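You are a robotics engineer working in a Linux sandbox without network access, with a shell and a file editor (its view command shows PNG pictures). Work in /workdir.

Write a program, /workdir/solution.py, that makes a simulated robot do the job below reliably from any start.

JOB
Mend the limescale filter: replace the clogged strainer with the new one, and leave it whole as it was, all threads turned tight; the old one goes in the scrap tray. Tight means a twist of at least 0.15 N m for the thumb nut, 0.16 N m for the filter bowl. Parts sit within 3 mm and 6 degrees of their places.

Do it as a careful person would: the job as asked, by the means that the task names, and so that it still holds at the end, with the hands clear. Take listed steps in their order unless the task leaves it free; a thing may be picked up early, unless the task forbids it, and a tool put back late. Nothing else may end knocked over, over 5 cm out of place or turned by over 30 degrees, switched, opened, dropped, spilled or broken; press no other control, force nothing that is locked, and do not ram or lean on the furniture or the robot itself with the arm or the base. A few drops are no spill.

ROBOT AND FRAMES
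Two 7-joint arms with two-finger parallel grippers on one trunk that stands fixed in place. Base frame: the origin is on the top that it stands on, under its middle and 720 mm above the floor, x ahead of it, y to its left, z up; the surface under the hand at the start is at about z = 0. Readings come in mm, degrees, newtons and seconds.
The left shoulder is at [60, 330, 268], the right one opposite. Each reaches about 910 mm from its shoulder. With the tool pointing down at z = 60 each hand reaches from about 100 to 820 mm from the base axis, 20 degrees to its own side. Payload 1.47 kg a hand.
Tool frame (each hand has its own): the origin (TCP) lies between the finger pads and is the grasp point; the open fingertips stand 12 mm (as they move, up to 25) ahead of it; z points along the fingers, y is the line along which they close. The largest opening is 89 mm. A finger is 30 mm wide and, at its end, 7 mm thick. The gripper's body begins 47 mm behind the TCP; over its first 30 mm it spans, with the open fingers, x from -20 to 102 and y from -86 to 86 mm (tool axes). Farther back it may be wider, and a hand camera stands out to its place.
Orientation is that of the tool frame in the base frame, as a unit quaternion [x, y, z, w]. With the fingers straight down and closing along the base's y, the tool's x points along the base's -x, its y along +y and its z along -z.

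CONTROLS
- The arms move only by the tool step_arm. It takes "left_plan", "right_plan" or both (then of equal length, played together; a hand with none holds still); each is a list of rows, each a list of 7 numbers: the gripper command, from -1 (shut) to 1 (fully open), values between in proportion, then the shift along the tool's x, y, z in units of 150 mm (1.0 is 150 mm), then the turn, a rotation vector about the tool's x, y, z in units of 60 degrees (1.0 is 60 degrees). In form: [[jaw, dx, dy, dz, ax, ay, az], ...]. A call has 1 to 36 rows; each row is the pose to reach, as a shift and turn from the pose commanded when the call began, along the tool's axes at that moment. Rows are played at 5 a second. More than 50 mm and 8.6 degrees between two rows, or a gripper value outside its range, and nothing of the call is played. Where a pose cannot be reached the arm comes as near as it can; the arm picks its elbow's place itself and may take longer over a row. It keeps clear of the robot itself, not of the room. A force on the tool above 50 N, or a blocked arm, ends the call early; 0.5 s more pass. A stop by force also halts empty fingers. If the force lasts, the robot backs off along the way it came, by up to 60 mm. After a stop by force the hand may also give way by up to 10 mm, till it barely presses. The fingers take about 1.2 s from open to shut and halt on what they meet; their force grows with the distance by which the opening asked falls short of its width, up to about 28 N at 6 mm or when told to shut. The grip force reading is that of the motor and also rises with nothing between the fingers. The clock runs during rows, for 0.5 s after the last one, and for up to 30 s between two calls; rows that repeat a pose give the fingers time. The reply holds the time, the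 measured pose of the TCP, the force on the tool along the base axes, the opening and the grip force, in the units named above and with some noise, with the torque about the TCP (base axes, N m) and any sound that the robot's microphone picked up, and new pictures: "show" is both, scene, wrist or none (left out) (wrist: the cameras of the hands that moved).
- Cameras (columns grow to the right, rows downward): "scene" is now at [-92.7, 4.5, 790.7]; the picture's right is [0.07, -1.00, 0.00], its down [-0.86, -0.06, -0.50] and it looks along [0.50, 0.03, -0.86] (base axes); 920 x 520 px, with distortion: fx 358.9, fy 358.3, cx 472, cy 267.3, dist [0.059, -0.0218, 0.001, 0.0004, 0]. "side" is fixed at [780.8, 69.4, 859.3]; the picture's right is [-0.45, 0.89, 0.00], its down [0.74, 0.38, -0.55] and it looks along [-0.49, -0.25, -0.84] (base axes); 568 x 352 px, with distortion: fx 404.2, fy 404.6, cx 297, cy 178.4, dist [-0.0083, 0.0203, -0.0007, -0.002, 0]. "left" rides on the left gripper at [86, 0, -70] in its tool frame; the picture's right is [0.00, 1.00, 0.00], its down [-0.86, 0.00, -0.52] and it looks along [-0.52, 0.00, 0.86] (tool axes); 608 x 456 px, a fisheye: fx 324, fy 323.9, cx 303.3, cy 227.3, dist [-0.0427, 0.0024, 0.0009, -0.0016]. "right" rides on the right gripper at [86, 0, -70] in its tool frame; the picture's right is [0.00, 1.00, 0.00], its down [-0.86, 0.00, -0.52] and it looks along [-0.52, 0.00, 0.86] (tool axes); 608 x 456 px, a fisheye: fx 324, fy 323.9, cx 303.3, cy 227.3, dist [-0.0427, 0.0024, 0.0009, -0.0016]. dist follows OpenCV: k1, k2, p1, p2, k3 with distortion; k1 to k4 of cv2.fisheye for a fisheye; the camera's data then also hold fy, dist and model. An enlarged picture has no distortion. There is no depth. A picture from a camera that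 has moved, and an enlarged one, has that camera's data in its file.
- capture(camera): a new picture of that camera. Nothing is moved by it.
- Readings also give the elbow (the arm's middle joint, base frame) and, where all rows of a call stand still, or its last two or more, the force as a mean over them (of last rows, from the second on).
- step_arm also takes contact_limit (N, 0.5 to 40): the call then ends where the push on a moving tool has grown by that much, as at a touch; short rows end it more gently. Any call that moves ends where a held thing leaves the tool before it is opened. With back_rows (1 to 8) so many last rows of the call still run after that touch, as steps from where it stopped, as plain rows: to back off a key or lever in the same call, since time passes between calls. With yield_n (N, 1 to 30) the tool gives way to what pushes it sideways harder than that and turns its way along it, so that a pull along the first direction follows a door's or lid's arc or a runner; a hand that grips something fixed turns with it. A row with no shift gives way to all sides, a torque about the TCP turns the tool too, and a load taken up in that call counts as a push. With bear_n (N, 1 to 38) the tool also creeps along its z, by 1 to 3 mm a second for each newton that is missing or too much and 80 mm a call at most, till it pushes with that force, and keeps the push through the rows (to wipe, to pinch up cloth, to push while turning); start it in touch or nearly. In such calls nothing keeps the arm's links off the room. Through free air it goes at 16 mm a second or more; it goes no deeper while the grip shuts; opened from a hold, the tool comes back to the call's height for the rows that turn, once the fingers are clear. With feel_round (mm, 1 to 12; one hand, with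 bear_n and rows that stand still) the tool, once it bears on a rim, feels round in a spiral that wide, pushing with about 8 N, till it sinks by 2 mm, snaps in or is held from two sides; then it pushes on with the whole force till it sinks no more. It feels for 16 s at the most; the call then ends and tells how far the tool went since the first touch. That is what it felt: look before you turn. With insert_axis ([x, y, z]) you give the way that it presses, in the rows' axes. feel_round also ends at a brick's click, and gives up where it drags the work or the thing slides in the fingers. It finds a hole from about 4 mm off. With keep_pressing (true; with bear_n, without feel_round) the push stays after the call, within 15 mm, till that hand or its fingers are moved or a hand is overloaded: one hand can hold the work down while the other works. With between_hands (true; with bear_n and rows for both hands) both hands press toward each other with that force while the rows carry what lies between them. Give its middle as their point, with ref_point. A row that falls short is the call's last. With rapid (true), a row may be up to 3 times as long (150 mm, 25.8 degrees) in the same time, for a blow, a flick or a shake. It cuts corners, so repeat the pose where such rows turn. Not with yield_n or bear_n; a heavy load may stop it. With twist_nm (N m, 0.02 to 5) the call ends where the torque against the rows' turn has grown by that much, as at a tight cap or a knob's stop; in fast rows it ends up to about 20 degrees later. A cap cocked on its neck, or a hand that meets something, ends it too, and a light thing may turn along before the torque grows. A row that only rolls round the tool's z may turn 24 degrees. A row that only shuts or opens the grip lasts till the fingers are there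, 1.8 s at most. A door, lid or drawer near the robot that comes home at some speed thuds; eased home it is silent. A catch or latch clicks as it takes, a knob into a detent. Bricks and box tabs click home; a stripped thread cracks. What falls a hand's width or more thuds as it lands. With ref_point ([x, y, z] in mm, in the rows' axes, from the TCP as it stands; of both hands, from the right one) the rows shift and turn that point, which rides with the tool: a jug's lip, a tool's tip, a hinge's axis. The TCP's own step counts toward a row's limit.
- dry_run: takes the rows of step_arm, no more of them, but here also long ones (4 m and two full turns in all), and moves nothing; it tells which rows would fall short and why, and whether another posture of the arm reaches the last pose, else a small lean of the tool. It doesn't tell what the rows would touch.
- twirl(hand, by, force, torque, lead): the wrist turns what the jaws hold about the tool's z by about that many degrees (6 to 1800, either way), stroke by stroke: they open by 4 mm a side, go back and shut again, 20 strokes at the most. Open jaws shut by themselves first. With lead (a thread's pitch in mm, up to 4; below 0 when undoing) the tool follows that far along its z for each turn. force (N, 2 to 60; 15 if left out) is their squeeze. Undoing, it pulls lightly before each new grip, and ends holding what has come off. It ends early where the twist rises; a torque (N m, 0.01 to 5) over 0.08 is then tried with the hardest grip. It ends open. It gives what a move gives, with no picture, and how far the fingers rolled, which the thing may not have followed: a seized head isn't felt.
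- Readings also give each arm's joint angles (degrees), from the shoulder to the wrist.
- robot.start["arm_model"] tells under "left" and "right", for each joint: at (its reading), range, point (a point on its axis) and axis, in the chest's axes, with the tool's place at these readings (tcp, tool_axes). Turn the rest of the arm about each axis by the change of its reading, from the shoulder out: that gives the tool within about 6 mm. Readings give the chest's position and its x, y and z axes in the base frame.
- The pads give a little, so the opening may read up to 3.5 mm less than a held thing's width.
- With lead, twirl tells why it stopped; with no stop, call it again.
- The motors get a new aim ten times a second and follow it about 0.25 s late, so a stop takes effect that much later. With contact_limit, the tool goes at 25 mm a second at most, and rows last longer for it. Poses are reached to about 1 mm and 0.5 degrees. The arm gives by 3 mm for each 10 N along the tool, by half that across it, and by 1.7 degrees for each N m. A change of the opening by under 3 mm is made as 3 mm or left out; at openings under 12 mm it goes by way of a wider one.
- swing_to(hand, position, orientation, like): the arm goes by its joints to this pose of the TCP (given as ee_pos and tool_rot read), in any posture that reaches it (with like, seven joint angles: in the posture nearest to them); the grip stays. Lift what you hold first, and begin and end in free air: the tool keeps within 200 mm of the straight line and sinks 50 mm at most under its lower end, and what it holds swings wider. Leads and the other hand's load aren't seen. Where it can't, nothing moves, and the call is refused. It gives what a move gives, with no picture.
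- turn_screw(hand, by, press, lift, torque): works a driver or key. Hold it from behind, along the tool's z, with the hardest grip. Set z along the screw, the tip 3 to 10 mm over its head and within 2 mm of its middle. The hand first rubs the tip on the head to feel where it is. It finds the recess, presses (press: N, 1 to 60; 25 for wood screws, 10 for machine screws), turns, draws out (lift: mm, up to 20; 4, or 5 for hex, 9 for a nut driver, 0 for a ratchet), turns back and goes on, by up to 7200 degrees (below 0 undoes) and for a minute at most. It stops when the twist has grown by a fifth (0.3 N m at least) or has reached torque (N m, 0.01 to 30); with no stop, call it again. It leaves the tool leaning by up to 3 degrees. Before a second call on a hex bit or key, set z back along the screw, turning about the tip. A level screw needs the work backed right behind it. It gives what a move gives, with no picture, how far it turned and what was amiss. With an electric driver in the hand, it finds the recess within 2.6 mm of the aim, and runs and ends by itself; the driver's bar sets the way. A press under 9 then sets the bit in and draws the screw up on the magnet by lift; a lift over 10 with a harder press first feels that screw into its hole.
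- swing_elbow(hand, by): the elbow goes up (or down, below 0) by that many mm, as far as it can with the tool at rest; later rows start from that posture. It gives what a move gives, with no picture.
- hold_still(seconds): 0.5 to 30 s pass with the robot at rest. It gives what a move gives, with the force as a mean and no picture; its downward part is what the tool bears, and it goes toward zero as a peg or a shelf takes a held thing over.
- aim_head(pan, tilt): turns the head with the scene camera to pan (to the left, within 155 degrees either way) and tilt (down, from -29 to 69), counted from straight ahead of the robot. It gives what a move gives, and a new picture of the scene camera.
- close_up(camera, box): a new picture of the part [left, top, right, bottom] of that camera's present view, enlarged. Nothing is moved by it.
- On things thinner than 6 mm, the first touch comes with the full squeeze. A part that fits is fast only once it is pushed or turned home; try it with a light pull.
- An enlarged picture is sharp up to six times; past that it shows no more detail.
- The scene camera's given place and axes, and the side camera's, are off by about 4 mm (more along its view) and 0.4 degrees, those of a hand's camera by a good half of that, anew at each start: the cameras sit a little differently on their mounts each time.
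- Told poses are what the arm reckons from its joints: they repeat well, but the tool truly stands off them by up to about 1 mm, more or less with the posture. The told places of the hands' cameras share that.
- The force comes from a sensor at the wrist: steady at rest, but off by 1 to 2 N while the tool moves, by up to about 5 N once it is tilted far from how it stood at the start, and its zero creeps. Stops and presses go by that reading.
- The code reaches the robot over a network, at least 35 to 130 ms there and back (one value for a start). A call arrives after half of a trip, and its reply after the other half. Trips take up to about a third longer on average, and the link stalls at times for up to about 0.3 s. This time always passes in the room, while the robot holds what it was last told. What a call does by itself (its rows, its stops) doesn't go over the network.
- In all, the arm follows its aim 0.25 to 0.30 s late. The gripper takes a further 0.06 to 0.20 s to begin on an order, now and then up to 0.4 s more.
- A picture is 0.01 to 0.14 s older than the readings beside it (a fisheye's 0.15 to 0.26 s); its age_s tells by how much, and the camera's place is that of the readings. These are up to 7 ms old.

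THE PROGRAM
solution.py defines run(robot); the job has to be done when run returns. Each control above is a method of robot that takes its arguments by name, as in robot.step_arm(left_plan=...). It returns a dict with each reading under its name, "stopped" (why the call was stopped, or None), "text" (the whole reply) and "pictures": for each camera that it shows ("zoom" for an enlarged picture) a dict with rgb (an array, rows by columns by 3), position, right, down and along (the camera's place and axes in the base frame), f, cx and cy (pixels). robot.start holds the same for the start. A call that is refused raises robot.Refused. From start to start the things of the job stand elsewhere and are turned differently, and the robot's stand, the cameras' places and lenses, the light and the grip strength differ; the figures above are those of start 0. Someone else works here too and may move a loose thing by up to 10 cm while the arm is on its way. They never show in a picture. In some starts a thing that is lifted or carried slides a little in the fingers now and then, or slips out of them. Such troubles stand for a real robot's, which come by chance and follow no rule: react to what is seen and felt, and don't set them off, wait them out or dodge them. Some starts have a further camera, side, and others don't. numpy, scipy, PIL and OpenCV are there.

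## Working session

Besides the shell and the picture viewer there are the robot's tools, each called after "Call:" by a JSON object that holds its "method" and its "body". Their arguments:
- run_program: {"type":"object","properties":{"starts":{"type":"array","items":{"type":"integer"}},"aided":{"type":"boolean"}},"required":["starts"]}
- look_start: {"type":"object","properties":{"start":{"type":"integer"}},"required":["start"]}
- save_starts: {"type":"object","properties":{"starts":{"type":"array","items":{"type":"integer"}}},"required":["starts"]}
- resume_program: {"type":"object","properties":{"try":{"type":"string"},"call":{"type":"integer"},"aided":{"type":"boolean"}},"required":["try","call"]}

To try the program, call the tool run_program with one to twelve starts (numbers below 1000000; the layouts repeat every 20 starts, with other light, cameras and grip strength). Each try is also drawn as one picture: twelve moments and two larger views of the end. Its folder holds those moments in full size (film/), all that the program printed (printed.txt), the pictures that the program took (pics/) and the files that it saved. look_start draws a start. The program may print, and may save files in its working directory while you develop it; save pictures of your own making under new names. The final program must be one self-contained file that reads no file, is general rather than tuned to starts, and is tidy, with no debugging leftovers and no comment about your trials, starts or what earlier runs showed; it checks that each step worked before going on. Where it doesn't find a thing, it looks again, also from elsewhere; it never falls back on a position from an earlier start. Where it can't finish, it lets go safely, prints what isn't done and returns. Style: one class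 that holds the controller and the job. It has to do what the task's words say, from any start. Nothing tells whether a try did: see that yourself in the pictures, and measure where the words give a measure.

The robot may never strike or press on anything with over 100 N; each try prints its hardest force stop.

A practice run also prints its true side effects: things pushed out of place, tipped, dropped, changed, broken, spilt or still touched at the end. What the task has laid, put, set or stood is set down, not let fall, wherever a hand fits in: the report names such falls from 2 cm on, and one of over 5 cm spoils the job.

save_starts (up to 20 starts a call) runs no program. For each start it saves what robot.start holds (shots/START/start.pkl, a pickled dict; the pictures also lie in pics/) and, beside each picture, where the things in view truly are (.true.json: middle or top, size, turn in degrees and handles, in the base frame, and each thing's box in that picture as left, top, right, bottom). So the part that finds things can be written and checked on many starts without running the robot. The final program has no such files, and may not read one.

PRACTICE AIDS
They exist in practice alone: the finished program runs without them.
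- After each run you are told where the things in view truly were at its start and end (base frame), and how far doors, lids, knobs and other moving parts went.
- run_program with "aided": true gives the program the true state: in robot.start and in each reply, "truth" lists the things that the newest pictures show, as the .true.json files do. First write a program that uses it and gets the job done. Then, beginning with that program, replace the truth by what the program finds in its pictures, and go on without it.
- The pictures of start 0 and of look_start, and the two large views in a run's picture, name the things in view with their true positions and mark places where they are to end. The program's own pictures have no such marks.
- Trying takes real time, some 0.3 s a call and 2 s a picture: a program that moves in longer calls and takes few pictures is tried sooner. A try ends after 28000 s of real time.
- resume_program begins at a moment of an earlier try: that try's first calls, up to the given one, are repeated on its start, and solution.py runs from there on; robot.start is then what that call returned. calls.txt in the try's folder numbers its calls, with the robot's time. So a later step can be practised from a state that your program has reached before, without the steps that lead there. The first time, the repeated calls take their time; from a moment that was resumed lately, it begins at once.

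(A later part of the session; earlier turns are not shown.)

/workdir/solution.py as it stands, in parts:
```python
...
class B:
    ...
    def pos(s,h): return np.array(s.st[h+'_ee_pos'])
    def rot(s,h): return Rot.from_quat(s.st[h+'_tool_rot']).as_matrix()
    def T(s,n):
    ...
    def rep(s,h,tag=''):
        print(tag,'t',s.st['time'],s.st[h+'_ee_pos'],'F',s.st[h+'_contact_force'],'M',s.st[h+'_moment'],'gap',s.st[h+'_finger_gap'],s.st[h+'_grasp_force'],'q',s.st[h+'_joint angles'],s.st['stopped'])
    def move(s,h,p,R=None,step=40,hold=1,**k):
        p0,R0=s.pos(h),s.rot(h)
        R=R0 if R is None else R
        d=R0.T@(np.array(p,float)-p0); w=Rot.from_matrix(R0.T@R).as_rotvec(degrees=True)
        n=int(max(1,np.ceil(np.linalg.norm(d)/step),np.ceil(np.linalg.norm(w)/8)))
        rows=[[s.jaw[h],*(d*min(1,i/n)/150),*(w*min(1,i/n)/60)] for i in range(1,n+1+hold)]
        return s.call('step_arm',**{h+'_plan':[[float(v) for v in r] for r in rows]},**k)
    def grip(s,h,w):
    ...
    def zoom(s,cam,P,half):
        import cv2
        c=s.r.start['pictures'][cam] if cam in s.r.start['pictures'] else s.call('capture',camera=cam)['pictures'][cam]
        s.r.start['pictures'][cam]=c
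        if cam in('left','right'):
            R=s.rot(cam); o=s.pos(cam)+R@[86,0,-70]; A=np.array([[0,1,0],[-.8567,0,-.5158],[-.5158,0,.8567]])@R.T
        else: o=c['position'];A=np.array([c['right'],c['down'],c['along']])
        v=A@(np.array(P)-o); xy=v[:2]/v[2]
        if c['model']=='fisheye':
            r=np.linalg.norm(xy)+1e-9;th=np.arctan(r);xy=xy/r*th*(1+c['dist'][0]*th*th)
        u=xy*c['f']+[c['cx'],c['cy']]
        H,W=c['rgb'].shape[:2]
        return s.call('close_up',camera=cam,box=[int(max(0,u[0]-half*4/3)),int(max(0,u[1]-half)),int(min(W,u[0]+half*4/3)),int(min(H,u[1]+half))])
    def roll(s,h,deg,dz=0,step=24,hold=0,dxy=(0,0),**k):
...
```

```bash
cd /workdir; cat > dev/base2.py <<'E'
import numpy as np, pickle
from scipy.spatial.transform import Rotation as Rot
def attitude(phi,tilt=0):
    return Rot.from_euler('z',phi+180,degrees=True).as_matrix()@np.diag([-1.,1,-1])@Rot.from_euler('y',tilt,degrees=True).as_matrix()
def tip(w): return 12+np.sqrt(55**2-(35.465-(89-w)/2)**2)-42.04
class B:
    def __init__(s,robot,h):
        s.r=robot; s.st=dict(robot.start); s.jaw={}; s.aim={}; s.h=h; s.n=0; s.cam={}
        for k in('left','right'):
            s.h=k; s.sync(); s.jaw[k]=-1 if s.st[k+'_grasp_force']>5 else s.st[k+'_finger_gap']/44.5-1
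        s.h=h
    def az(s,p): return np.degrees(np.arctan2(p[1]-(330 if s.h=='left' else -330),p[0]-60))
    def sync(s):
        p,R=s.pos(),s.rot(); phi=np.degrees(np.arctan2(R[0,1],-R[1,1]))+180-180
        phi=np.degrees(np.arctan2(R[1,0],R[0,0])); g=s.az(p)+s.st[s.h+'_joint angles'][6]*(1 if s.h=='left' else -1)
        phi+=360*round((g-phi)/360)
        s.aim[s.h]=(np.array([*p,phi,np.degrees(np.arcsin(R[2,0]))]),R)
    def call(s,name,**k):
        r=getattr(s.r,name)(**k); s.st.update(r); s.n+=1; return r
    def pos(s): return np.array(s.st[s.h+'_ee_pos'])
    def rot(s): return Rot.from_quat(s.st[s.h+'_tool_rot']).as_matrix()
    def A(s): return s.aim[s.h][0].copy()
    def T(s,n):
        for t in s.st['truth']:
            if t['name']==n: return t
    def tr(s,*ns):
        print('      T',*[(n,)+((t['centre'],t['yaw'],t['tilt']) if (t:=s.T(n)) else ()) for n in ns])
    def rep(s,tag=''):
        h=s.h; e=s.pos()-s.A()[:3]; w=Rot.from_matrix(s.rot()@s.aim[h][1].T).as_rotvec(degrees=True)
        print(s.n,tag,'t',s.st['time'],s.st[h+'_ee_pos'],'phi %.1f'%s.A()[3],'e',e.round(1),w.round(1),'F',s.st[h+'_contact_force'],'M',s.st[h+'_moment'],'gap',s.st[h+'_finger_gap'],s.st[h+'_grasp_force'],'q',np.round(s.st[h+'_joint angles']).astype(int).tolist(),(s.st['stopped'] or '')[:110],[l for l in s.st['text'].split('\n') if not l.startswith(('left','right','chest','head','time','stopped'))])
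    def go(s,*ws,step=45,turn=8,hold=0,tag='go',**k):
        a=s.A(); P=[]
        for w in ws:
            st=w[5] if len(w)>5 else step
            w=np.array([a[i] if i>=len(w) or w[i] is None else w[i] for i in range(5)],float)
            n=int(max(1,np.ceil(np.linalg.norm((w-a)[:3])/st),np.ceil(np.linalg.norm((w-a)[3:])/turn)))
            P+=[a+(w-a)*i/n for i in range(1,n+1)]; a=w
        P+=[a]*hold
        for i in range(0,len(P),36):
            a,R0=s.aim[s.h]; rows=[]; last=np.zeros(3)
            for q in P[i:i+36]:
                w=Rot.from_matrix(R0.T@attitude(*q[3:])).as_rotvec(degrees=True); nw=np.linalg.norm(w)
                if nw>1 and np.linalg.norm(w-last)>180: w=w-w/nw*360
                last=w
                rows.append([float(v) for v in(s.jaw[s.h],*(R0.T@(q[:3]-a[:3])/150),*(w/60))])
            r=s.call('step_arm',**{s.h+'_plan':rows},**k)
            s.aim[s.h]=(q,attitude(*q[3:]))
            if r['stopped'] or 'bear_n' in k:
                s.sync(); m=s.A()
                if np.linalg.norm(m[:2]-q[:2])<1.5 and 'feel_round' not in k: m[:2]=q[:2]
                m[4]=q[4]; s.aim[s.h]=(m,attitude(*m[3:]))
                if r['stopped']: break
        s.rep(tag); return r
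    def z(s,z,**k): return s.go([None,None,z],**k)
    def grip(s,w):
        s.jaw[s.h]=float(np.clip(w/89*2-1,-1,1))
        return s.go([],tag='grip')
    def zoom(s,tag,P,half,cam=None):
        cam=cam or s.h
        if cam not in s.cam: s.cam[cam]=s.r.start['pictures'].get(cam) or s.call('capture',camera=cam)['pictures'][cam]
        c=s.cam[cam]
        if half is None: pic=s.call('capture',camera=cam)['pictures'][cam]
        else:
            if cam in('left','right'):
                R=s.rot(); o=s.pos()+R@[86,0,-70]; A=np.array([[0,1,0],[-.8567,0,-.5158],[-.5158,0,.8567]])@R.T
            else: o=c['position'];A=np.array([c['right'],c['down'],c['along']])
            v=A@(np.array(P)-o); xy=v[:2]/v[2]
            if c['model']=='fisheye':
                r=np.linalg.norm(xy)+1e-9;th=np.arctan(r);xy=xy/r*th*(1+c['dist'][0]*th*th)
            u=xy*c['f']+[c['cx'],c['cy']]
            H,W=c['rgb'].shape[:2]
            pic=s.call('close_up',camera=cam,box=[int(max(0,u[0]-half)),int(max(0,u[1]-half)),int(min(W,u[0]+half)),int(min(H,u[1]+half))])['pictures']['zoom']
        pickle.dump(dict(pic=pic,tcp=s.pos(),R=s.rot(),gap=s.st[s.h+'_finger_gap'],truth=s.st.get('truth'),P=P),open(f'p{s.n:03d}_{tag.replace(" ","-")}.pkl','wb'))
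E
cat dev/base2.py > solution.py; cat >> solution.py <<'E'
PARTS={'filter bowl':(38,116,26,12),'thumb nut':(29,12,108,10.5),'softener cartridge':(43,22,86,16),'carbon cartridge':(43,22,64,16),'spacer disc':(44,8,56,6.5),'clogged strainer':(43,22,34,5),'new strainer':(43,22,34,12)}
def run(robot):
    b=B(robot,'right')
    F=np.array(b.T('filter head')['centre'][:2])
    left=F[1]>0
    spots=dict(zip(PARTS,[(150,-70),(350,170),(350,90),(340,5),(255,-5)] if left else [(220,-60),(430,40),(350,40),(270,70),(430,115)]))
    b.h='right' if left else 'left'; sg=-1 if left else 1
    a=b.A(); p=[240,456*sg]
    b.go([None,None,380],[*p,400,b.az(p)+np.clip(a[3]-b.az(a),-150,150),0])
    b.h='left' if left else 'right'
    a=b.A(); p=[240,-456*sg]; r0=np.clip(a[3]-b.az(a),-90,90)
    b.go([None,None,380],[*p,400,b.az(p)+r0,0])
    b.zoom('survey',None,None,'scene')
    az=b.az(F)
    b.go([*F,330,az+r0],[*F,230],hold=1)
    b.zoom('wide',None,None); b.zoom('cal_filter bowl',[*F,142],80)
    b.go([*F,230,az-r0],turn=23.5,hold=1); b.zoom('cal_filter bowl',[*F,142],80)
    b.go([*F,160],step=15,hold=1); b.zoom('cal_filter bowl',[*F,142],90)
    b.go([*F,160,az+r0],turn=23.5,hold=1); b.zoom('cal_filter bowl',[*F,142],90)
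    def head(): return np.array(b.T('filter head')['centre'][:2])
    def zg(n,foot): d,hh,_,dep=PARTS[n]; return foot+hh-dep+tip(d)
    def inhand(n): d,hh,_,dep=PARTS[n]; b.zoom('held_'+n,b.pos()-[0,0,tip(d)-dep],90)
    def unscrew(n,pitch):
        d=PARTS[n][0]; z=zg(n,PARTS[n][2]); F=head()
        for i in range(12):
            b.grip(d+14); b.go([None,None,None,az-150],turn=23.5)
            if i==0: b.go([*F,z],step=5,contact_limit=5)
            b.grip(0)
            if i==0:
                inhand(n)
                for j in range(5):
                    b.go([None,None,None,b.A()[3]+1.5],hold=1,tag='break')
                b.tr(n,'filter head')
            r=b.go([None,None,b.A()[2]+pitch*300/360,az+150],turn=23.5,twist_nm=0.35,tag='undo'); b.tr(n,'filter head')
            r=b.z(b.A()[2]+4,step=1.5,contact_limit=4,tag='pull')
            if not r['stopped']: return
        raise Exception('stuck')
    def park(n,xy,floor=0):
        d,hh,foot,dep=PARTS[n]
        b.z(zg(n,130),step=12,tag='lift'); b.tr(n,'filter head'); inhand(n)
        b.go([*xy,None,b.az(xy)+np.clip(b.A()[3]-az,-100,100)],[*xy,zg(n,floor+12)])
        b.z(zg(n,floor-3),step=2,contact_limit=3,tag='set'); b.tr(n)
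        b.grip(d+18); b.z(max(zg(n,floor)+30,165))
    def fetch(n):
        d,hh,foot,dep=PARTS[n]; t=b.T(n) or dict(centre=[*spots[n],0],foot_top_z=[0]); xy=t['centre'][:2]; f=t['foot_top_z'][0]
        b.jaw[b.h]=(d+22)/44.5-1
        phi=b.az(xy)+(0 if not left else 60)
        b.go([None,None,185],[*xy,185,phi],[*xy,f+hh+45],hold=1); b.zoom('wide_'+n,None,None); b.zoom('look_'+n,[*xy,f+hh],100); b.tr(n)
        xy=b.T(n)['centre'][:2]
        b.go([*xy]); b.z(zg(n,f),step=5,contact_limit=5); b.grip(0); inhand(n); b.tr(n)
        F=head()
        b.go([None,None,zg(n,132)],[*F,None,az+(150 if n in('thumb nut','filter bowl') else 0)],[*F,zg(n,124)],hold=1); inhand(n); b.tr(n,'filter head')
    def screw(n,pitch,fast):
        d=PARTS[n][0]; tot=0
        for i in range(12):
            p0=b.A()[3]; f=np.clip(fast-tot,0,p0-(az-150)); r={'stopped':None}
            k=dict(bear_n=4) if i==0 else {}
            if f>0: r=b.go([None,None,b.A()[2]-(0 if k else pitch*f/360),p0-f],turn=23.5 if i else 12,twist_nm=0.12,tag='on',**k); b.tr(n,'filter head')
            f=b.A()[3]-(az-150)
            if f>1 and not r['stopped']: r=b.go([None,None,b.A()[2]-pitch*f/360,az-150],turn=8,twist_nm=0.08,tag='slow'); b.tr(n,'filter head')
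            tot+=p0-b.A()[3]; print('total',tot)
            if r['stopped']:
                for j in range(20):
                    r=b.go([None,None,None,b.A()[3]-2],hold=1,tag='tight'); b.tr(n,'filter head')
                    if abs(r[b.h+'_moment'][2])>0.3: break
                inhand(n); b.grip(d+14); return
            if i==0: b.z(b.A()[2]+4,step=1.5,contact_limit=7,tag='pull')
            b.grip(d+14); b.go([None,None,None,az+150],turn=23.5); b.grip(0)
    unscrew('filter bowl',2); park('filter bowl',spots['filter bowl'])
    b.go([None,None,185],[*F,185,az-100],[*F,165],hold=1); b.zoom('wide_nut',None,None); b.zoom('on_thumb nut',[*F,120],100)
    unscrew('thumb nut',1.5); park('thumb nut',spots['thumb nut'])
    for n in list(PARTS)[2:6]:
        d,hh,foot,dep=PARTS[n]; F=head(); b.jaw[b.h]=(d+14)/44.5-1
        b.go([*F,165,az+(60 if left else 0)],hold=1); b.zoom('on_'+n,[*F,(120+foot+hh)/2],100)
        if n.startswith('clog'):
            b.z(82,step=12); b.z(58,step=2,contact_limit=3,tag='palm'); zp=b.pos()[2]; b.z(zp+2)
            PARTS[n]=(43,22,34,56+tip(43)-zp-2); print(PARTS[n])
        else:
            b.z(zg(n,foot+dep+4),step=15); b.z(zg(n,foot),step=5,contact_limit=5)
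        b.grip(0); inhand(n)
        if n.startswith('clog'): park(n,b.T('scrap tray')['centre'][:2],5); b.zoom('wide_scrap',None,None)
        else: park(n,spots[n])
    F=head(); b.go([*F,165,az],hold=1); b.zoom('wide_rod',None,None); b.zoom('on_rod',[*F,100],100)
    for n in ['new strainer','spacer disc','carbon cartridge','softener cartridge']:
        fetch(n); d,hh,foot,dep=PARTS[n]
        r=b.z(zg(n,102),step=3,contact_limit=4,tag='thread')
        if r['stopped']: b.go([],hold=3,bear_n=8,feel_round=4,tag='feel')
        r=b.z(max(zp+2,zg(n,foot-2)),step=5,contact_limit=6,tag='down'); b.tr(n,'filter head')
        b.grip(d+14); b.z(165,hold=1); b.tr(n); b.zoom('on_'+n,[*F,(120+foot+hh)/2],100)
    n='thumb nut'; fetch(n); b.z(zg(n,108),step=1.5,contact_limit=3,tag='touch'); b.tr(n); screw(n,1.5,800); b.z(185)
    n='filter bowl'; fetch(n); b.z(zg(n,26),step=5,contact_limit=4,tag='touch'); b.tr(n); screw(n,2,950); b.z(230)
    b.zoom('end',[*F,80],45,'scene')
E
```

```text
(no output)
```

Call:
{"method": "run_program", "body": {"starts": [0,8], "aided": true}}

```text
start 0: the program ran to its end; ended at 498 s after 314 calls; force stops 0; side effects: none; picture: runs/006_start0/film.png
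truly, at the start (base frame, mm): filter head middle [406.0, -92.0, 60.0], turned -91.0 degrees; new strainer middle [365.0, 209.0, 16.0], turned -69.0 degrees; spacer disc middle [406.0, -92.0, 60.0], turned -91.0 degrees; carbon cartridge middle [406.0, -92.0, 75.0], turned -91.0 degrees; softener cartridge middle [406.0, -92.0, 97.0], turned -91.0 degrees; thumb nut middle [406.0, -92.0, 114.0], turned -91.0 degrees; filter bowl middle [406.0, -92.0, 84.0], turned -91.0 degrees; clogged strainer middle [406.0, -92.0, 45.0], turned -91.0 degrees; filter scrap tray top [339.0, -243.0, 5.0], turned -90.0 degrees; scrap tray middle [339.0, -243.0, 13.0], turned -90.0 degrees; spares tray middle [365.0, 209.0, 8.0], turned -69.0 degrees; limescale filter leaflet middle [610.0, 1.0, 133.0], turned -89.0 degrees; wet flannel middle [497.0, -730.0, 55.0], its own corners [[624.0, -712.0, 43.0], [536.0, -707.0, 43.0], [351.0, -761.0, 43.0], [543.0, -823.0, 44.0]], 49% lying open
truly, at the end (base frame, mm): filter head middle [406.0, -92.0, 60.0], turned -90.0 degrees; new strainer middle [406.0, -92.0, 45.0], turned -100.0 degrees; spacer disc middle [406.0, -92.0, 60.0], turned -120.0 degrees; carbon cartridge middle [406.0, -92.0, 75.0], turned -146.0 degrees; softener cartridge middle [406.0, -92.0, 97.0], turned -146.0 degrees; thumb nut middle [406.0, -92.0, 114.0], turned -48.0 degrees; filter bowl middle [406.0, -92.0, 84.0], turned 128.0 degrees; clogged strainer middle [339.0, -244.0, 16.0], turned -108.0 degrees; filter scrap tray top [339.0, -243.0, 5.0], turned -90.0 degrees; limescale filter leaflet middle [610.0, 1.0, 133.0], turned -89.0 degrees; scrap tray middle [339.0, -243.0, 13.0], turned -90.0 degrees; spares tray middle [365.0, 209.0, 8.0], turned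 -69.0 degrees
.4] phi 16.2 e [-0.7  0.1  0. ] [0.2 0.3 0.8] F [-0.3, -0.4, 0.6] M [0.04, -0.05, 0.2] gap 35.5 28.1 q [25, -4, 9, 134, 1, 50, 17]  []
      T ('filter bowl', [406.0, -92.0, 84.0], 141.0, 0) ('filter head', [406.0, -92.0, 60.0], -90.0, 0)
304 tight t 489.7 [405.3, -91.9, 154.4] phi 14.2 e [-0.7  0.1  0. ] [0.2 0.3 0.8] F [-0.4, -0.6, 0.4] M [0.07, -0.05, 0.22] gap 35.5 27.7 q [25, -4, 9, 134, 1, 50, 18]  []
      T ('filter bowl', [406.0, -92.0, 84.0], 139.0, 0) ('filter head', [406.0, -92.0, 60.0], -90.0, 0)
305 tight t 490.7 [405.3, -91.9, 154.4] phi 12.2 e [-0.7  0.1  0. ] [0.2 0.3 0.9] F [-0.2, -0.5, 0.5] M [0.06, -0.03, 0.25] gap 35.5 27.7 q [25, -4, 9, 134, 1, 50, 20]  []
      T ('filter bowl', [406.0, -92.0, 84.0], 137.0, 0) ('filter head', [406.0, -92.0, 60.0], -90.0, 0)
306 tight t 491.7 [405.3, -91.9, 154.4] phi 10.2 e [-0.7  0.1  0. ] [0.2 0.2 0.8] F [-0.1, -0.5, 0.6] M [0.06, -0.01, 0.26] gap 35.5 28.0 q [25, -4, 9, 134, 1, 50, 22]  []
      T ('filter bowl', [406.0, -92.0, 84.0], 135.0, 0) ('filter head', [406.0, -92.0, 60.0], -90.0, 0)
307 tight t 492.6 [405.3, -91.9, 154.3] phi 8.2 e [-0.7  0.1 -0.1] [0.3 0.3 0.9] F [0.0, -0.5, 0.3] M [0.05, -0.01, 0.29] gap 35.5 28.2 q [25, -4, 9, 134, 1, 50, 24]  []
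      T ('filter bowl', [406.0, -92.0, 84.0], 133.0, 0) ('filter head', [406.0, -92.0, 60.0], -90.0, 0)
308 tight t 493.6 [405.3, -91.9, 154.3] phi 6.2 e [-0.7  0.1 -0.1] [0.2 0.2 1. ] F [0.0, -0.4, 0.5] M [0.05, -0.01, 0.29] gap 35.5 27.3 q [25, -4, 9, 134, 1, 50, 26]  []
      T ('filter bowl', [406.0, -92.0, 84.0], 131.0, 0) ('filter head', [406.0, -92.0, 60.0], -90.0, 0)
309 tight t 494.6 [405.3, -91.9, 154.3] phi 4.2 e [-0.7  0.1 -0.1] [0.2 0.2 0.8] F [-0.4, -0.4, 0.4] M [0.04, -0.06, 0.3] gap 35.5 27.5 q [25, -4, 10, 134, 1, 50, 28]  []
      T ('filter bowl', [406.0, -92.0, 84.0], 129.0, 0) ('filter head', [406.0, -92.0, 60.0], -90.0, 0)
310 tight t 495.5 [405.3, -91.9, 154.3] phi 2.2 e [-0.7  0.1 -0.1] [0.3 0.2 1.4] F [0.2, -0.7, 0.3] M [0.05, 0.0, 0.51] gap 35.5 27.9 q [25, -4, 10, 134, 1, 50, 30]  []
      T ('filter bowl', [406.0, -92.0, 84.0], 128.0, 0) ('filter head', [406.0, -92.0, 60.0], -90.0, 0)
312 grip t 496.7 [405.3, -92.0, 154.3] phi 2.2 e [-0.7  0.  -0.1] [0.3 0.2 0.4] F [-0.4, -0.2, 0.3] M [0.04, -0.04, 0.0] gap 51.1 0.1 q [25, -4, 10, 134, 1, 50, 31]  []
313 go t 497.7 [405.7, -91.9, 230.3] phi 2.2 e [-0.3  0.1  0.3] [0.3 0.1 0.4] F [-0.4, -0.1, 0.0] M [0.03, -0.04, 0.01] gap 51.1 0.0 q [24, -10, 9, 127, 2, 63, 30]  []

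start 8: the program ran to its end; ended at 528 s after 320 calls; force stops 0; side effects: none; picture: runs/006_start8/film.png
truly, at the start (base frame, mm): filter head middle [231.0, 139.0, 60.0], turned -99.0 degrees; new strainer middle [261.0, 306.0, 16.0], turned -93.0 degrees; spacer disc middle [231.0, 139.0, 60.0], turned -99.0 degrees; carbon cartridge middle [231.0, 139.0, 75.0], turned -99.0 degrees; softener cartridge middle [231.0, 139.0, 97.0], turned -99.0 degrees; thumb nut middle [231.0, 139.0, 114.0], turned -99.0 degrees; filter bowl middle [231.0, 139.0, 84.0], turned -99.0 degrees; clogged strainer middle [231.0, 139.0, 45.0], turned -99.0 degrees; filter scrap tray top [274.0, -155.0, 5.0], turned -101.0 degrees; limescale filter leaflet middle [508.0, 77.0, 133.0], turned -85.0 degrees; spares tray middle [261.0, 306.0, 8.0], turned -93.0 degrees; scrap tray middle [274.0, -155.0, 13.0], turned -101.0 degrees
truly, at the end (base frame, mm): filter head middle [231.0, 139.0, 60.0], turned -99.0 degrees; new strainer middle [261.0, 306.0, 16.0], turned -93.0 degrees; spacer disc middle [231.0, 139.0, 60.0], turned -170.0 degrees; carbon cartridge middle [231.0, 139.0, 75.0], turned 152.0 degrees; softener cartridge middle [232.0, 139.0, 97.0], turned 152.0 degrees; thumb nut middle [231.0, 139.0, 114.0], turned -175.0 degrees; filter bowl middle [231.0, 139.0, 84.0], turned 61.0 degrees; clogged strainer middle [231.0, 139.0, 45.0], turned -100.0 degrees; filter scrap tray top [274.0, -155.0, 5.0], turned -101.0 degrees; spares tray middle [261.0, 306.0, 8.0], turned -93.0 degrees; limescale filter leaflet middle [508.0, 77.0, 133.0], turned -85.0 degrees; scrap tray middle [274.0, -155.0, 13.0], turned -101.0 degrees; wet flannel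 middle [397.0, -630.0, 55.0], its own corners [[524.0, -612.0, 43.0], [436.0, -607.0, 43.0], [251.0, -661.0, 43.0], [443.0, -724.0, 44.0]], 49% lying open; damp guest towel middle [102.0, -672.0, 55.0], its own corners [[194.0, -641.0, 43.0], [94.0, -586.0, 43.0], [-56.0, -764.0, 43.0], [199.0, -778.0, 44.0]], 49% lying open
] M [-0.15, 0.08, 0.22] gap 35.2 28.2 q [-70, 70, 125, 159, -51, 82, 26]  []
      T ('filter bowl', [231.0, 139.0, 84.0], 73.0, 0) ('filter head', [231.0, 139.0, 60.0], -99.0, 0)
310 tight t 519.6 [231.3, 139.8, 155.5] phi -68.8 e [ 0.3  0.8 -0.1] [-0.4  0.   0.6] F [0.5, 1.2, 0.5] M [-0.19, 0.09, 0.25] gap 35.2 27.6 q [-70, 71, 125, 159, -51, 83, 25]  []
      T ('filter bowl', [231.0, 139.0, 84.0], 71.0, 0) ('filter head', [231.0, 139.0, 60.0], -99.0, 0)
311 tight t 520.6 [231.3, 139.8, 155.5] phi -70.8 e [ 0.3  0.8 -0.1] [-0.4  0.   0.8] F [0.2, 0.7, 0.2] M [-0.14, 0.06, 0.26] gap 35.2 27.8 q [-70, 71, 125, 159, -51, 83, 23]  []
      T ('filter bowl', [231.0, 139.0, 84.0], 69.0, 0) ('filter head', [231.0, 139.0, 60.0], -99.0, 0)
312 tight t 521.6 [231.3, 139.8, 155.5] phi -72.8 e [ 0.3  0.8 -0.1] [-0.5  0.1  0.8] F [0.3, 0.9, 0.4] M [-0.2, 0.11, 0.28] gap 35.2 28.2 q [-70, 71, 125, 159, -52, 84, 21]  []
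      T ('filter bowl', [231.0, 139.0, 84.0], 67.0, 0) ('filter head', [231.0, 139.0, 60.0], -99.0, 0)
313 tight t 522.6 [231.3, 139.8, 155.5] phi -74.8 e [ 0.3  0.8 -0.1] [-0.4  0.   0.7] F [-0.1, 0.8, 0.7] M [-0.14, 0.06, 0.29] gap 35.2 27.5 q [-69, 72, 124, 159, -52, 84, 19]  []
      T ('filter bowl', [231.0, 139.0, 84.0], 65.0, 0) ('filter head', [231.0, 139.0, 60.0], -99.0, 0)
314 tight t 523.5 [231.3, 139.9, 155.5] phi -76.8 e [ 0.3  0.9 -0.1] [-0.5  0.1  1. ] F [0.3, 0.7, 0.4] M [-0.13, 0.1, 0.29] gap 35.2 28.4 q [-69, 72, 124, 159, -52, 84, 18]  []
      T ('filter bowl', [231.0, 139.0, 84.0], 63.0, 0) ('filter head', [231.0, 139.0, 60.0], -99.0, 0)
315 tight t 524.5 [231.3, 139.9, 155.5] phi -78.8 e [ 0.3  0.9 -0.1] [-0.5  0.1  0.9] F [0.4, 1.2, 0.3] M [-0.18, 0.1, 0.28] gap 35.2 27.6 q [-69, 72, 124, 159, -52, 84, 16]  []
      T ('filter bowl', [231.0, 139.0, 84.0], 61.0, 0) ('filter head', [231.0, 139.0, 60.0], -99.0, 0)
316 tight t 525.5 [231.4, 139.8, 155.5] phi -80.8 e [ 0.4  0.8 -0.1] [-0.5  0.1  1.7] F [-0.2, 0.3, 0.5] M [-0.13, 0.07, 0.74] gap 35.6 28.2 q [-69, 73, 124, 159, -52, 85, 15]  []
      T ('filter bowl', [231.0, 139.0, 84.0], 61.0, 0) ('filter head', [231.0, 139.0, 60.0], -99.0, 0)
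318 grip t 526.7 [231.3, 139.8, 155.4] phi -80.8 e [ 0.3  0.8 -0.2] [-0.5  0.1  0.2] F [0.4, 1.2, 0.4] M [-0.17, 0.06, 0.0] gap 52.4 0.1 q [-68, 73, 124, 159, -52, 85, 14]  []
319 go t 527.7 [231.2, 140.6, 230.4] phi -80.8 e [0.2 1.6 0.4] [-0.7  0.1  0.2] F [0.4, 1.5, 0.4] M [-0.24, 0.05, 0.0] gap 52.4 0.0 q [-66, 72, 135, 150, -42, 94, 13]  []
```

```bash
cd /workdir; cat > /tmp/short.py <<'E'
import sys,re
L=open(sys.argv[1]).read().split('\n'); pat=sys.argv[2]; lo,hi=int(sys.argv[3]),int(sys.argv[4]); q=len(sys.argv)>5
on=False
for l in L:
    m=re.match(r'(\d+) (\S+) t (\S+) \[.*?, .*?, (.*?)\] phi (\S+) e (\[.*?\]) (\[.*?\]) F (\[.*?\]) M \[.*?, .*?, (.*?)\] gap (\S+) \S+ q (\[.*?\]) (.*)',l)
    if m:
        on=bool(re.match(pat,m[2])) and lo<=int(m[1])<=hi
        if on: print('\n'+' '.join([m[1],m[2],'t'+m[3],'z'+m[4],'ph'+m[5],re.sub(' +',' ',m[6]),m[8].replace(', ',' '),'M'+m[9],'g'+m[10],m[11].replace(', ',' ') if q else '',m[12].replace('stopped in row','S').replace('the force on the tool changed by as much as was asked','FORCE')[:40].replace('[]','')]),end='')
    elif on and l.strip().startswith('T'):
        print(' |',' '.join(x.replace('.0','') for x in re.findall(r"', (\[.*?)\)",l)[:1]),end='')
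print()
E
python3 /tmp/short.py runs/006_start0/printed.txt 'break|undo|pull|set|palm|thread|feel|down|touch|on|slow' 0 400; python3 /tmp/short.py runs/006_start0/printed.txt 'tight' 0 400 | sed -E 's/.* (ph[-0-9.]+) .* (M[-0-9.]+) .*/\1 \2/' | tr '\n' ';'; grep total runs/006_start0/printed.txt | tr '\n' ' '
```

```text
18 break t22.5 z154.1 ph-114.0 [-0.4 -0.6 0.1] [0.3 0.4 -0.1] M-0.3 g35.3   
19 break t23.5 z154.1 ph-112.5 [-0.3 -0.6 0.1] [0.4 0.3 -0.1] M-0.3 g35.3   
20 break t24.5 z154.1 ph-111.0 [-0.3 -0.6 0.1] [0.4 0.5 -0.1] M-0.29 g35.3   
21 break t25.4 z154.1 ph-109.5 [-0.3 -0.6 0.1] [0.5 0.4 0.0] M-0.29 g35.3   
22 break t26.4 z154.2 ph-108.0 [-0.3 -0.6 0.2] [0.3 0.4 -0.1] M-0.28 g35.3    | [406, -92, 84], -84, 0
23 undo t29.5 z155.9 ph184.5 [-0.7 -0.1 0.2] [-0.3 0.5 0.5] M-0.03 g35.3    | [406, -92, 86], -151, 0
24 pull t30.8 z155.9 ph184.5 [-0.7 -0.1 0. ] [-0.2 0.3 -0.2] M0.01 g35.3  S 3 (right hand): FORCE; the commanded p
28 undo t40.1 z157.9 ph184.5 [-0.6 -0.1 0.3] [-0.3 1.1 0.3] M0.0 g35.5    | [406, -92, 88], 149, 0
29 pull t41.3 z157.9 ph184.6 [-0.6 -0.1 0. ] [0.1 0.6 -0.2] M0.03 g35.5  S 3 (right hand): FORCE; the commanded p
33 undo t50.2 z159.4 ph184.5 [ 0.1 0. -0.2] [0.2 0.0 0.2] M0.02 g35.3    | [406, -92, 89], 89, 0
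34 pull t51.4 z159.4 ph184.4 [0.1 0. 0. ] [0.2 0.1 -0.3] M0.03 g35.3  S 3 (right hand): FORCE; the commanded p
38 undo t60.2 z160.7 ph184.5 [-0.2 -0.1 -0.4] [-0.3 -0.1 0.5] M-0.01 g35.3    | [406, -92, 90], 29, 0
39 pull t61.4 z164.5 ph184.5 [-0.5 0.2 -0.6] [-0.1 0.1 -0.8] M-0.01 g35.3   
43 set t68.0 z128.3 ph159.7 [-0.7 -0.5 0. ] [-0.2 0.1 0.3] M0.0 g35.3  S 8 (right hand): FORCE; the commanded p | [220, -61, 58], 4, 0
54 break t83.7 z134.4 ph-114.0 [-0.2 -1.1 0.2] [0.4 0.3 -0.1] M-0.15 g28.8   
55 break t84.7 z134.4 ph-112.5 [-0.2 -1.2 0.2] [0.5 0.2 -0.1] M-0.14 g28.8   
56 break t85.6 z134.4 ph-111.0 [-0.2 -1.2 0.2] [-0.8 -0.4 0.8] M-0.1 g28.8   
57 break t86.6 z134.4 ph-109.5 [-0.2 -1.2 0.2] [-1.0 0.2 0.4] M-0.05 g28.8   
58 break t87.5 z134.4 ph-108.0 [-0.1 -1.2 0.2] [-0.4 0.6 0.1] M-0.07 g28.8    | [406, -92, 114], -85, 0
59 undo t90.7 z135.2 ph184.5 [-1.1 -0.3 -0.2] [-3.3 0.6 2.7] M0.0 g28.8    | [406, -92, 115], -153, 0
60 pull t91.8 z135.2 ph184.8 [-1.1 -0.4 0. ] [0.4 3.7 -0.1] M0.02 g28.8  S 3 (right hand): FORCE; the commanded p
64 undo t100.7 z136.5 ph184.5 [-1.6 -0.3 0.1] [-1.8 3.2 1.8] M-0.02 g28.8    | [406, -92, 116], 147, 0
65 pull t101.9 z136.5 ph184.8 [0. 0. 0.] [-2.6 2.0 1.8] M-0.01 g28.8  S 3 (right hand): FORCE; the commanded p
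69 undo t110.8 z137.3 ph184.5 [ 0. 0.1 -0.4] [-2.9 4.1 1.5] M-0.02 g28.8    | [406, -92, 117], 86, 0
70 pull t111.9 z137.3 ph184.6 [0.1 0.1 0. ] [-3.0 3.0 1.3] M0.0 g28.8  S 3 (right hand): FORCE; the commanded p
74 undo t121.0 z138.3 ph184.5 [-0.5 0.4 -0.2] [-4.9 3.4 1.5] M-0.02 g28.8    | [406, -92, 118], 26, 0
75 pull t122.0 z138.3 ph184.4 [-0.4 0.5 0. ] [-2.1 3.1 0.2] M0.0 g28.8  S 2 (right hand): FORCE; the commanded p
79 undo t130.9 z139.9 ph184.5 [0. 0.5 0.3] [-2.8 3.9 0.4] M-0.01 g28.8    | [406, -92, 119], -34, 0
80 pull t132.1 z139.9 ph184.2 [0.1 0.4 0. ] [-2.6 2.6 0.4] M-0.01 g28.8  S 3 (right hand): FORCE; the commanded p
84 undo t140.9 z140.7 ph184.5 [-0.1 0.2 -0.5] [-2.6 3.6 0.6] M-0.01 g28.3    | [406, -92, 120], -95, 0
85 pull t142.1 z140.7 ph184.9 [-0.1 0.3 0. ] [-2.5 2.6 0.7] M0.02 g28.3  S 3 (right hand): FORCE; the commanded p
89 undo t150.8 z142.2 ph184.5 [-0.2 0.2 0.2] [-1.6 4.5 -0.6] M-0.02 g28.3    | [406, -92, 121], -155, 0
90 pull t151.8 z142.3 ph184.4 [-0.1 0.3 0. ] [-2.5 3.3 -0.2] M-0.01 g28.3  S 3 (right hand): FORCE; the commanded p
94 undo t161.5 z143.4 ph184.5 [ 0.7 0. -0.2] [-2.7 2.5 0.3] M0.0 g28.8    | [406, -92, 123], 146, 0
95 pull t162.7 z147.6 ph184.5 [ 2. -1.5 0. ] [-0.2 0.0 -0.2] M0.0 g28.8   
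99 set t167.9 z26.9 ph144.4 [0. 0. 0.] [0.0 0.0 0.4] M0.0 g28.8  S 8 (right hand): FORCE; the commanded p | [434, 38, 6], 106, 0
111 set t184.1 z29.8 ph51.7 [0.4 0.3 0. ] [-0.1 -0.3 0.7] M0.0 g42.5  S 8 (right hand): FORCE; the commanded p | [351, 40, 11], -73, 0
123 set t199.4 z29.5 ph62.4 [-0.1 -0.5 0. ] [0.2 -0.1 0.5] M0.0 g42.5  S 8 (right hand): FORCE; the commanded p | [270, 69, 11], -63, 0
135 set t215.2 z25.3 ph50.4 [ 0.2 -0.4 0. ] [0.2 -0.4 0.4] M0.0 g43.9  S 8 (right hand): FORCE; the commanded p | [431, 114, 4], -75, 0
141 palm t223.6 z72.7 ph34.6 [-0.3 -0.1 0. ] [-0.1 -0.5 0.4] M0.0 g57.1  S 6 (right hand): FORCE; the commanded p
148 set t233.1 z46.1 ph17.2 [-0.2 -0.2 0. ] [-0.3 -0.3 0.7] M0.01 g42.5  S 8 (right hand): FORCE; the commanded p | [339, -244, 16], -108, 0
164 thread t250.5 z135.4 ph34.5 [-0.4 -0.1 -0.1] [-0.3 -0.3 0.1] M0.0 g42.0   
165 down t253.7 z74.9 ph34.5 [-0.6 0. 0.2] [-0.1 -0.4 -0.2] M0.0 g42.0    | [406, -92, 53], -95, 0
178 thread t268.2 z126.5 ph34.5 [-0.5 -0.4 -0.4] [-0.4 -0.4 -0.1] M0.0 g43.9   
179 down t271.1 z80.6 ph34.7 [-0.4 -0.1 0. ] [-0.3 -0.3 0.6] M0.0 g43.9  S 10 (right hand): FORCE; the commanded  | [406, -92, 60], -91, 0
192 thread t285.9 z131.1 ph34.5 [-0.9 -0.7 -0.4] [-0.3 -0.2 -0.2] M0.0 g42.5   
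193 down t288.0 z93.0 ph34.5 [-0.5 0.1 1.5] [-1.4 -0.8 4.5] M0.01 g42.5    | [406, -92, 75], -91, 0
206 thread t302.8 z131.3 ph34.5 [-0.7 -0.2 -0.2] [-0.2 -0.3 -0.1] M0.0 g42.5   
207 down t304.5 z115.1 ph34.3 [ 0. -0.2 0. ] [-0.6 -0.4 0.9] M-0.01 g42.5  S 4 (right hand): FORCE; the commanded p | [406, -92, 97], -91, 0
220 touch t321.0 z141.4 ph184.5 [0.5 0. 0. ] [1.3 0.0 0.1] M0.01 g28.1  S 8 (right hand): FORCE; the commanded p | [406, -92, 121], -101, 0
221 on t326.6 z140.4 ph-115.6 [-0.3 0.8 0. ] [-0.2 2.1 3.0] M0.02 g28.1    | [406, -92, 120], -41, 0
222 pull t327.9 z140.4 ph-115.8 [-0.3 0.8 0. ] [0.5 0.5 0.8] M-0.03 g28.1  S 3 (right hand): FORCE; the commanded p
226 on t336.8 z139.3 ph-115.5 [-0.1 0.2 0.2] [-0.6 2.6 0.3] M0.02 g28.1    | [406, -92, 119], 19, 0
230 on t345.0 z138.3 ph-15.4 [-0.2 0.2 -0. ] [-0.7 0.3 0.7] M-0.01 g28.1    | [406, -92, 119], 180, 0
231 slow t348.2 z138.0 ph-115.5 [-0.6 0. 0.1] [-0.9 -0.1 0.5] M-0.01 g28.1    | [406, -92, 118], 80, 0
236 slow t362.7 z137.1 ph-115.5 [-0.6 0.2 0.4] [-0.4 -0.6 0.4] M0.02 g28.1    | [406, -92, 117], 140, 0
241 slow t377.1 z135.4 ph-115.5 [-0.6 0.3 0. ] [-0.4 -0.7 0.5] M-0.02 g28.1    | [406, -92, 116], -161, 0
246 slow t391.7 z134.3 ph-115.5 [-0.6 0.1 0.2] [-0.3 -0.3 0.5] M-0.02 g28.1    | [406, -92, 115], -101, 0
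250 slow t405.5 z133.1 ph-83.2 [-0.6 -0.1 0. ] [-0.5 -0.1 0.3] M-0.06 g28.1  S 35 (right hand): the torque grew by th | [406, -92, 114], -9, 0
283 touch t446.9 z160.1 ph184.6 [0.3 0.2 0. ] [0.6 1.0 -0.1] M-0.01 g35.5  S 20 (right hand): FORCE; the commanded  | [406, -92, 90], 129, 0
284 on t452.7 z158.5 ph-115.2 [-0.2 1.1 0. ] [-1.7 1.9 2.5] M0.03 g35.5    | [406, -92, 89], -171, 0
285 pull t454.2 z158.5 ph-115.6 [-0.3 1.1 0. ] [-0.2 0.8 0.6] M-0.03 g35.5  S 3 (right hand): FORCE; the commanded p
289 on t463.1 z157.3 ph-115.5 [-0.8 0.1 0.5] [-0.2 -0.9 0.5] M0.04 g35.5    | [406, -92, 87], -111, 0
293 on t471.9 z155.0 ph-115.5 [-0.8 0.2 -0.2] [-1.3 -0.5 0.4] M0.0 g35.3    | [406, -92, 85], -51, 0
297 on t478.8 z155.0 ph134.3 [-0.6 0.3 0.1] [-0.4 -0.3 0.5] M0.03 g35.5    | [406, -92, 85], -102, 0
298 slow t484.0 z154.4 ph26.2 [-0.7 0.1 0. ] [0.0 -0.9 0.5] M-0.1 g35.5  S 15 (right hand): the torque grew by th | [406, -92, 84], 150, 0
;ph-85.2 M0.05;ph-87.2 M0.04;ph-89.2 M0.04;ph-91.2 M0.02;ph-93.2 M0.04;ph-95.2 M0.04;ph-97.2 M0.05;ph-99.2 M0.05;ph-101.2 M0.06;ph-103.2 M0.05;ph-105.2 M0.04;ph-107.2 M0.04;ph-109.2 M0.0;ph-111.2 M0.03;ph-113.2 M0.08;ph-115.2 M0.05;ph-117.2 M0.05;ph-119.2 M0.05;ph-121.2 M0.04;ph-123.2 M0.04;ph24.2 M0.13;ph22.2 M0.13;ph20.2 M0.16;ph18.2 M0.16;ph16.2 M0.2;ph14.2 M0.22;ph12.2 M0.25;ph10.2 M0.26;ph8.2 M0.29;ph6.2 M0.29;ph4.2 M0.3;ph2.2 M0.51;total 300.04746178981577 total 600.0474617898158 total 900.0474617898158 total 1200.0474617898158 total 1500.0474617898158 total 1800.0474617898158 total 2067.7609447259256 total 299.74826851400417 total 599.7482685140042 total 899.7482685140042 total 1058.0321445992083 
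```

```bash
cd /workdir; python3 /tmp/short.py runs/006_start8/printed.txt '.' 125 175 q; python3 /tmp/short.py runs/006_start8/printed.txt 'tight' 0 400 | sed -E 's/.* (ph[-0-9.]+) .* (M[-0-9.]+) .*/\1 \2/' | tr '\n' ';'; grep total runs/006_start8/printed.txt | tr '\n' ' '
```

```text
125 go t206.8 z164.2 ph10.8 [-0.7 0.1 -0.8] [0.2 0.7 -0.2] M0.01 g60.8 [-24 -10 72 132 13 52 50]  
126 go t208.4 z165.3 ph11.8 [-0.1 0.3 0.3] [0.3 0.8 -0.3] M0.01 g58.0 [7 -52 39 160 32 68 31]  
128 go t210.1 z91.6 ph11.8 [0.4 0.8 0.2] [0.4 0.7 0.1] M0.01 g58.0 [6 -41 49 167 40 51 30]  
129 go t211.2 z80.9 ph11.8 [ 0.6 0.5 -0. ] [0.1 0.7 -0.2] M0.02 g58.0 [5 -39 51 168 42 48 30]  
130 grip t213.2 z81.0 ph11.8 [0.6 0.5 0.1] [-0.1 0.8 0.3] M0.02 g43.6 [5 -39 51 168 42 48 30]  
132 lift t215.1 z155.0 ph11.8 [-0.1 0.7 0. ] [0.2 0.5 0.3] M0.0 g25.6 [6 -52 41 162 34 66 31] S 7 (left hand): the held thing left the | [231, 139, 60], -102, 0
134 go t217.3 z38.5 ph0.2 [-0.2 -0.8 1.6] [-0.1 0.7 0.0] M0.02 g0.0 [-51 -18 114 145 32 32 37]  
135 set t219.7 z24.5 ph0.0 [-0.3 0.1 0. ] [0.0 0.4 0.7] M0.0 g0.0 [-55 -20 119 144 36 30 34] S 8 (left hand): FORCE; the commanded po | [231, 139, 60], -102, 0
136 grip t221.3 z24.3 ph0.0 [-0.4 0. -0.2] [-0.2 0.8 0.2] M0.01 g62.0 [-55 -20 119 145 36 30 33]  
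137 go t222.7 z165.0 ph0.0 [-0.4 0.5 0. ] [0.1 0.4 0.1] M0.0 g62.0 [-5 -24 61 139 26 56 39]  
138 go t224.3 z164.4 ph11.8 [-1. 0.4 -0.6] [0.4 0.3 0.0] M0.01 g56.8 [8 -52 38 161 32 67 32]  
140 go t226.3 z81.9 ph11.8 [-0.7 0.2 -0.1] [0.4 0.7 0.1] M0.01 g56.8 [7 -38 49 168 40 47 32]  
141 palm t228.2 z73.0 ph11.9 [-0.5 0.2 0. ] [0.6 0.9 1.0] M0.01 g56.8 [6 -36 51 168 42 44 31] S 7 (left hand): FORCE; the commanded po
142 go t229.0 z75.2 ph11.9 [-0.2 0. 0.2] [0.4 0.5 -0.1] M0.0 g56.8 [6 -37 51 168 41 45 31]  
143 grip t230.8 z75.4 ph11.9 [-0.8 -0.1 0.4] [0.4 0.6 0.6] M0.0 g44.0 [6 -37 51 168 42 45 31]  
145 lift t233.0 z170.9 ph11.9 [-0.6 1. -0.1] [0.5 0.5 -0.4] M0.01 g44.0 [8 -52 38 160 31 68 33]   | [231, 139, 45], -98, 0
147 go t235.9 z59.5 ph-6.1 [-0.6 -0.1 1.5] [0.3 0.7 -0.1] M0.01 g44.0 [-66 -37 128 112 39 49 34]  
148 set t238.1 z43.8 ph-6.1 [-0.5 0.2 0.8] [0.4 0.5 0.2] M0.0 g44.0 [-68 -39 129 112 41 48 33]   | [231, 139, 45], -98, 0
149 grip t239.2 z43.7 ph-6.1 [-0.4 0.2 0.7] [0.2 0.7 0.3] M0.01 g60.8 [-68 -39 129 112 41 48 33]  
150 go t240.4 z165.8 ph-6.1 [-0.5 0.4 0.8] [0.3 0.7 -0.2] M0.0 g60.8 [-59 -28 117 108 28 61 41]  
152 go t243.1 z165.0 ph-48.2 [-0.5 0.3 0. ] [0.3 0.4 0.1] M0.01 g60.8 [-78 61 132 159 -43 76 38]  
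155 go t248.1 z71.9 ph53.2 [-1.3 0.7 -0.1] [0.3 0.5 0.2] M0.0 g64.8 [-159 46 157 180 -22 46 74]   | [261, 306, 16], -93, 0
158 go t249.1 z71.8 ph53.2 [-1.3 0.5 -0.2] [0.3 0.4 0.3] M0.01 g64.8 [-159 46 157 180 -22 46 74]  
159 go t250.4 z58.9 ph53.2 [-1.2 0.6 20.4] [0.2 0.6 0.1] M0.01 g64.8 [-160 41 158 181 -22 40 73]  
160 grip t252.0 z58.9 ph53.2 [-1.2 0.6 20.4] [0.0 0.7 0.0] M0.01 g0.0 [-160 41 158 181 -22 40 73]   | [261, 306, 16], -93, 0
162 go t256.3 z178.3 ph-48.2 [-1.2 0.7 20.8] [0.2 0.8 -0.1] M0.01 g0.0 [-95 51 146 160 -28 68 25]   | [261, 306, 16], -93, 0
164 thread t258.5 z156.3 ph-48.2 [-0.7 0.7 20.8] [0.5 0.7 0.0] M0.0 g0.0 [-95 49 144 162 -30 64 25]  
165 down t260.0 z144.1 ph-48.1 [-0.8 0.1 0. ] [-0.1 0.5 0.9] M0.01 g0.0 [-95 48 142 164 -31 61 26] S 5 (left hand): FORCE; the commanded po | [261, 306, 16], -93, 0
166 grip t261.6 z144.0 ph-48.1 [-1.1 0.8 -0.1] [0.1 0.7 0.0] M0.01 g57.2 [-95 48 142 163 -31 61 26]  
167 go t262.6 z165.3 ph-48.1 [-1.1 0.2 0.3] [0.5 0.4 0.2] M0.0 g57.2 [-94 50 144 161 -30 66 26]   | [261, 306, 16], -93, 0
169 go t265.6 z59.2 ph-6.1 [-1.3 -0.1 1.2] [0.2 0.7 0.5] M-0.01 g66.0 [-84 -29 148 113 21 44 45]   | [275, -156, 9], -118, 0
172 go t266.5 z59.2 ph-6.1 [-1.3 0.4 1.2] [0.4 0.6 0.2] M0.0 g66.0 [-84 -29 148 113 21 44 45]  
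173 go t268.3 z31.0 ph-6.1 [-1.6 0. 1.1] [-0.1 0.6 -0.3] M0.0 g66.0 [-85 -32 150 114 24 40 43]  
174 grip t270.2 z30.9 ph-6.1 [-1.7 -0.2 1. ] [0.1 0.6 0.1] M0.01 g44.0 [-85 -32 150 114 24 40 43]   | [275, -156, 9], -118, 0
;ph87.7 M-0.02;ph85.7 M0.05;ph83.7 M0.06;ph81.7 M-0.03;ph79.7 M-0.03;ph77.7 M-0.03;ph75.7 M0.04;ph73.7 M-0.02;ph71.7 M0.02;ph69.7 M0.05;ph67.7 M0.04;ph65.7 M0.07;ph63.7 M0.04;ph61.7 M0.04;ph59.7 M0.07;ph57.7 M0.07;ph55.7 M0.06;ph53.7 M0.05;ph51.7 M0.05;ph49.7 M0.07;ph-58.8 M0.14;ph-60.8 M0.16;ph-62.8 M0.18;ph-64.8 M0.21;ph-66.8 M0.22;ph-68.8 M0.25;ph-70.8 M0.26;ph-72.8 M0.28;ph-74.8 M0.29;ph-76.8 M0.29;ph-78.8 M0.28;ph-80.8 M0.74;total 300.118587420087 total 600.118587420087 total 900.118587420087 total 1200.118587420087 total 1500.118587420087 total 1800.118587420087 total 2100.118587420087 total 2112.2811445690336 total 300.66021053006324 total 600.6602105300633 total 900.6602105300633 total 1059.3160143619098 
```

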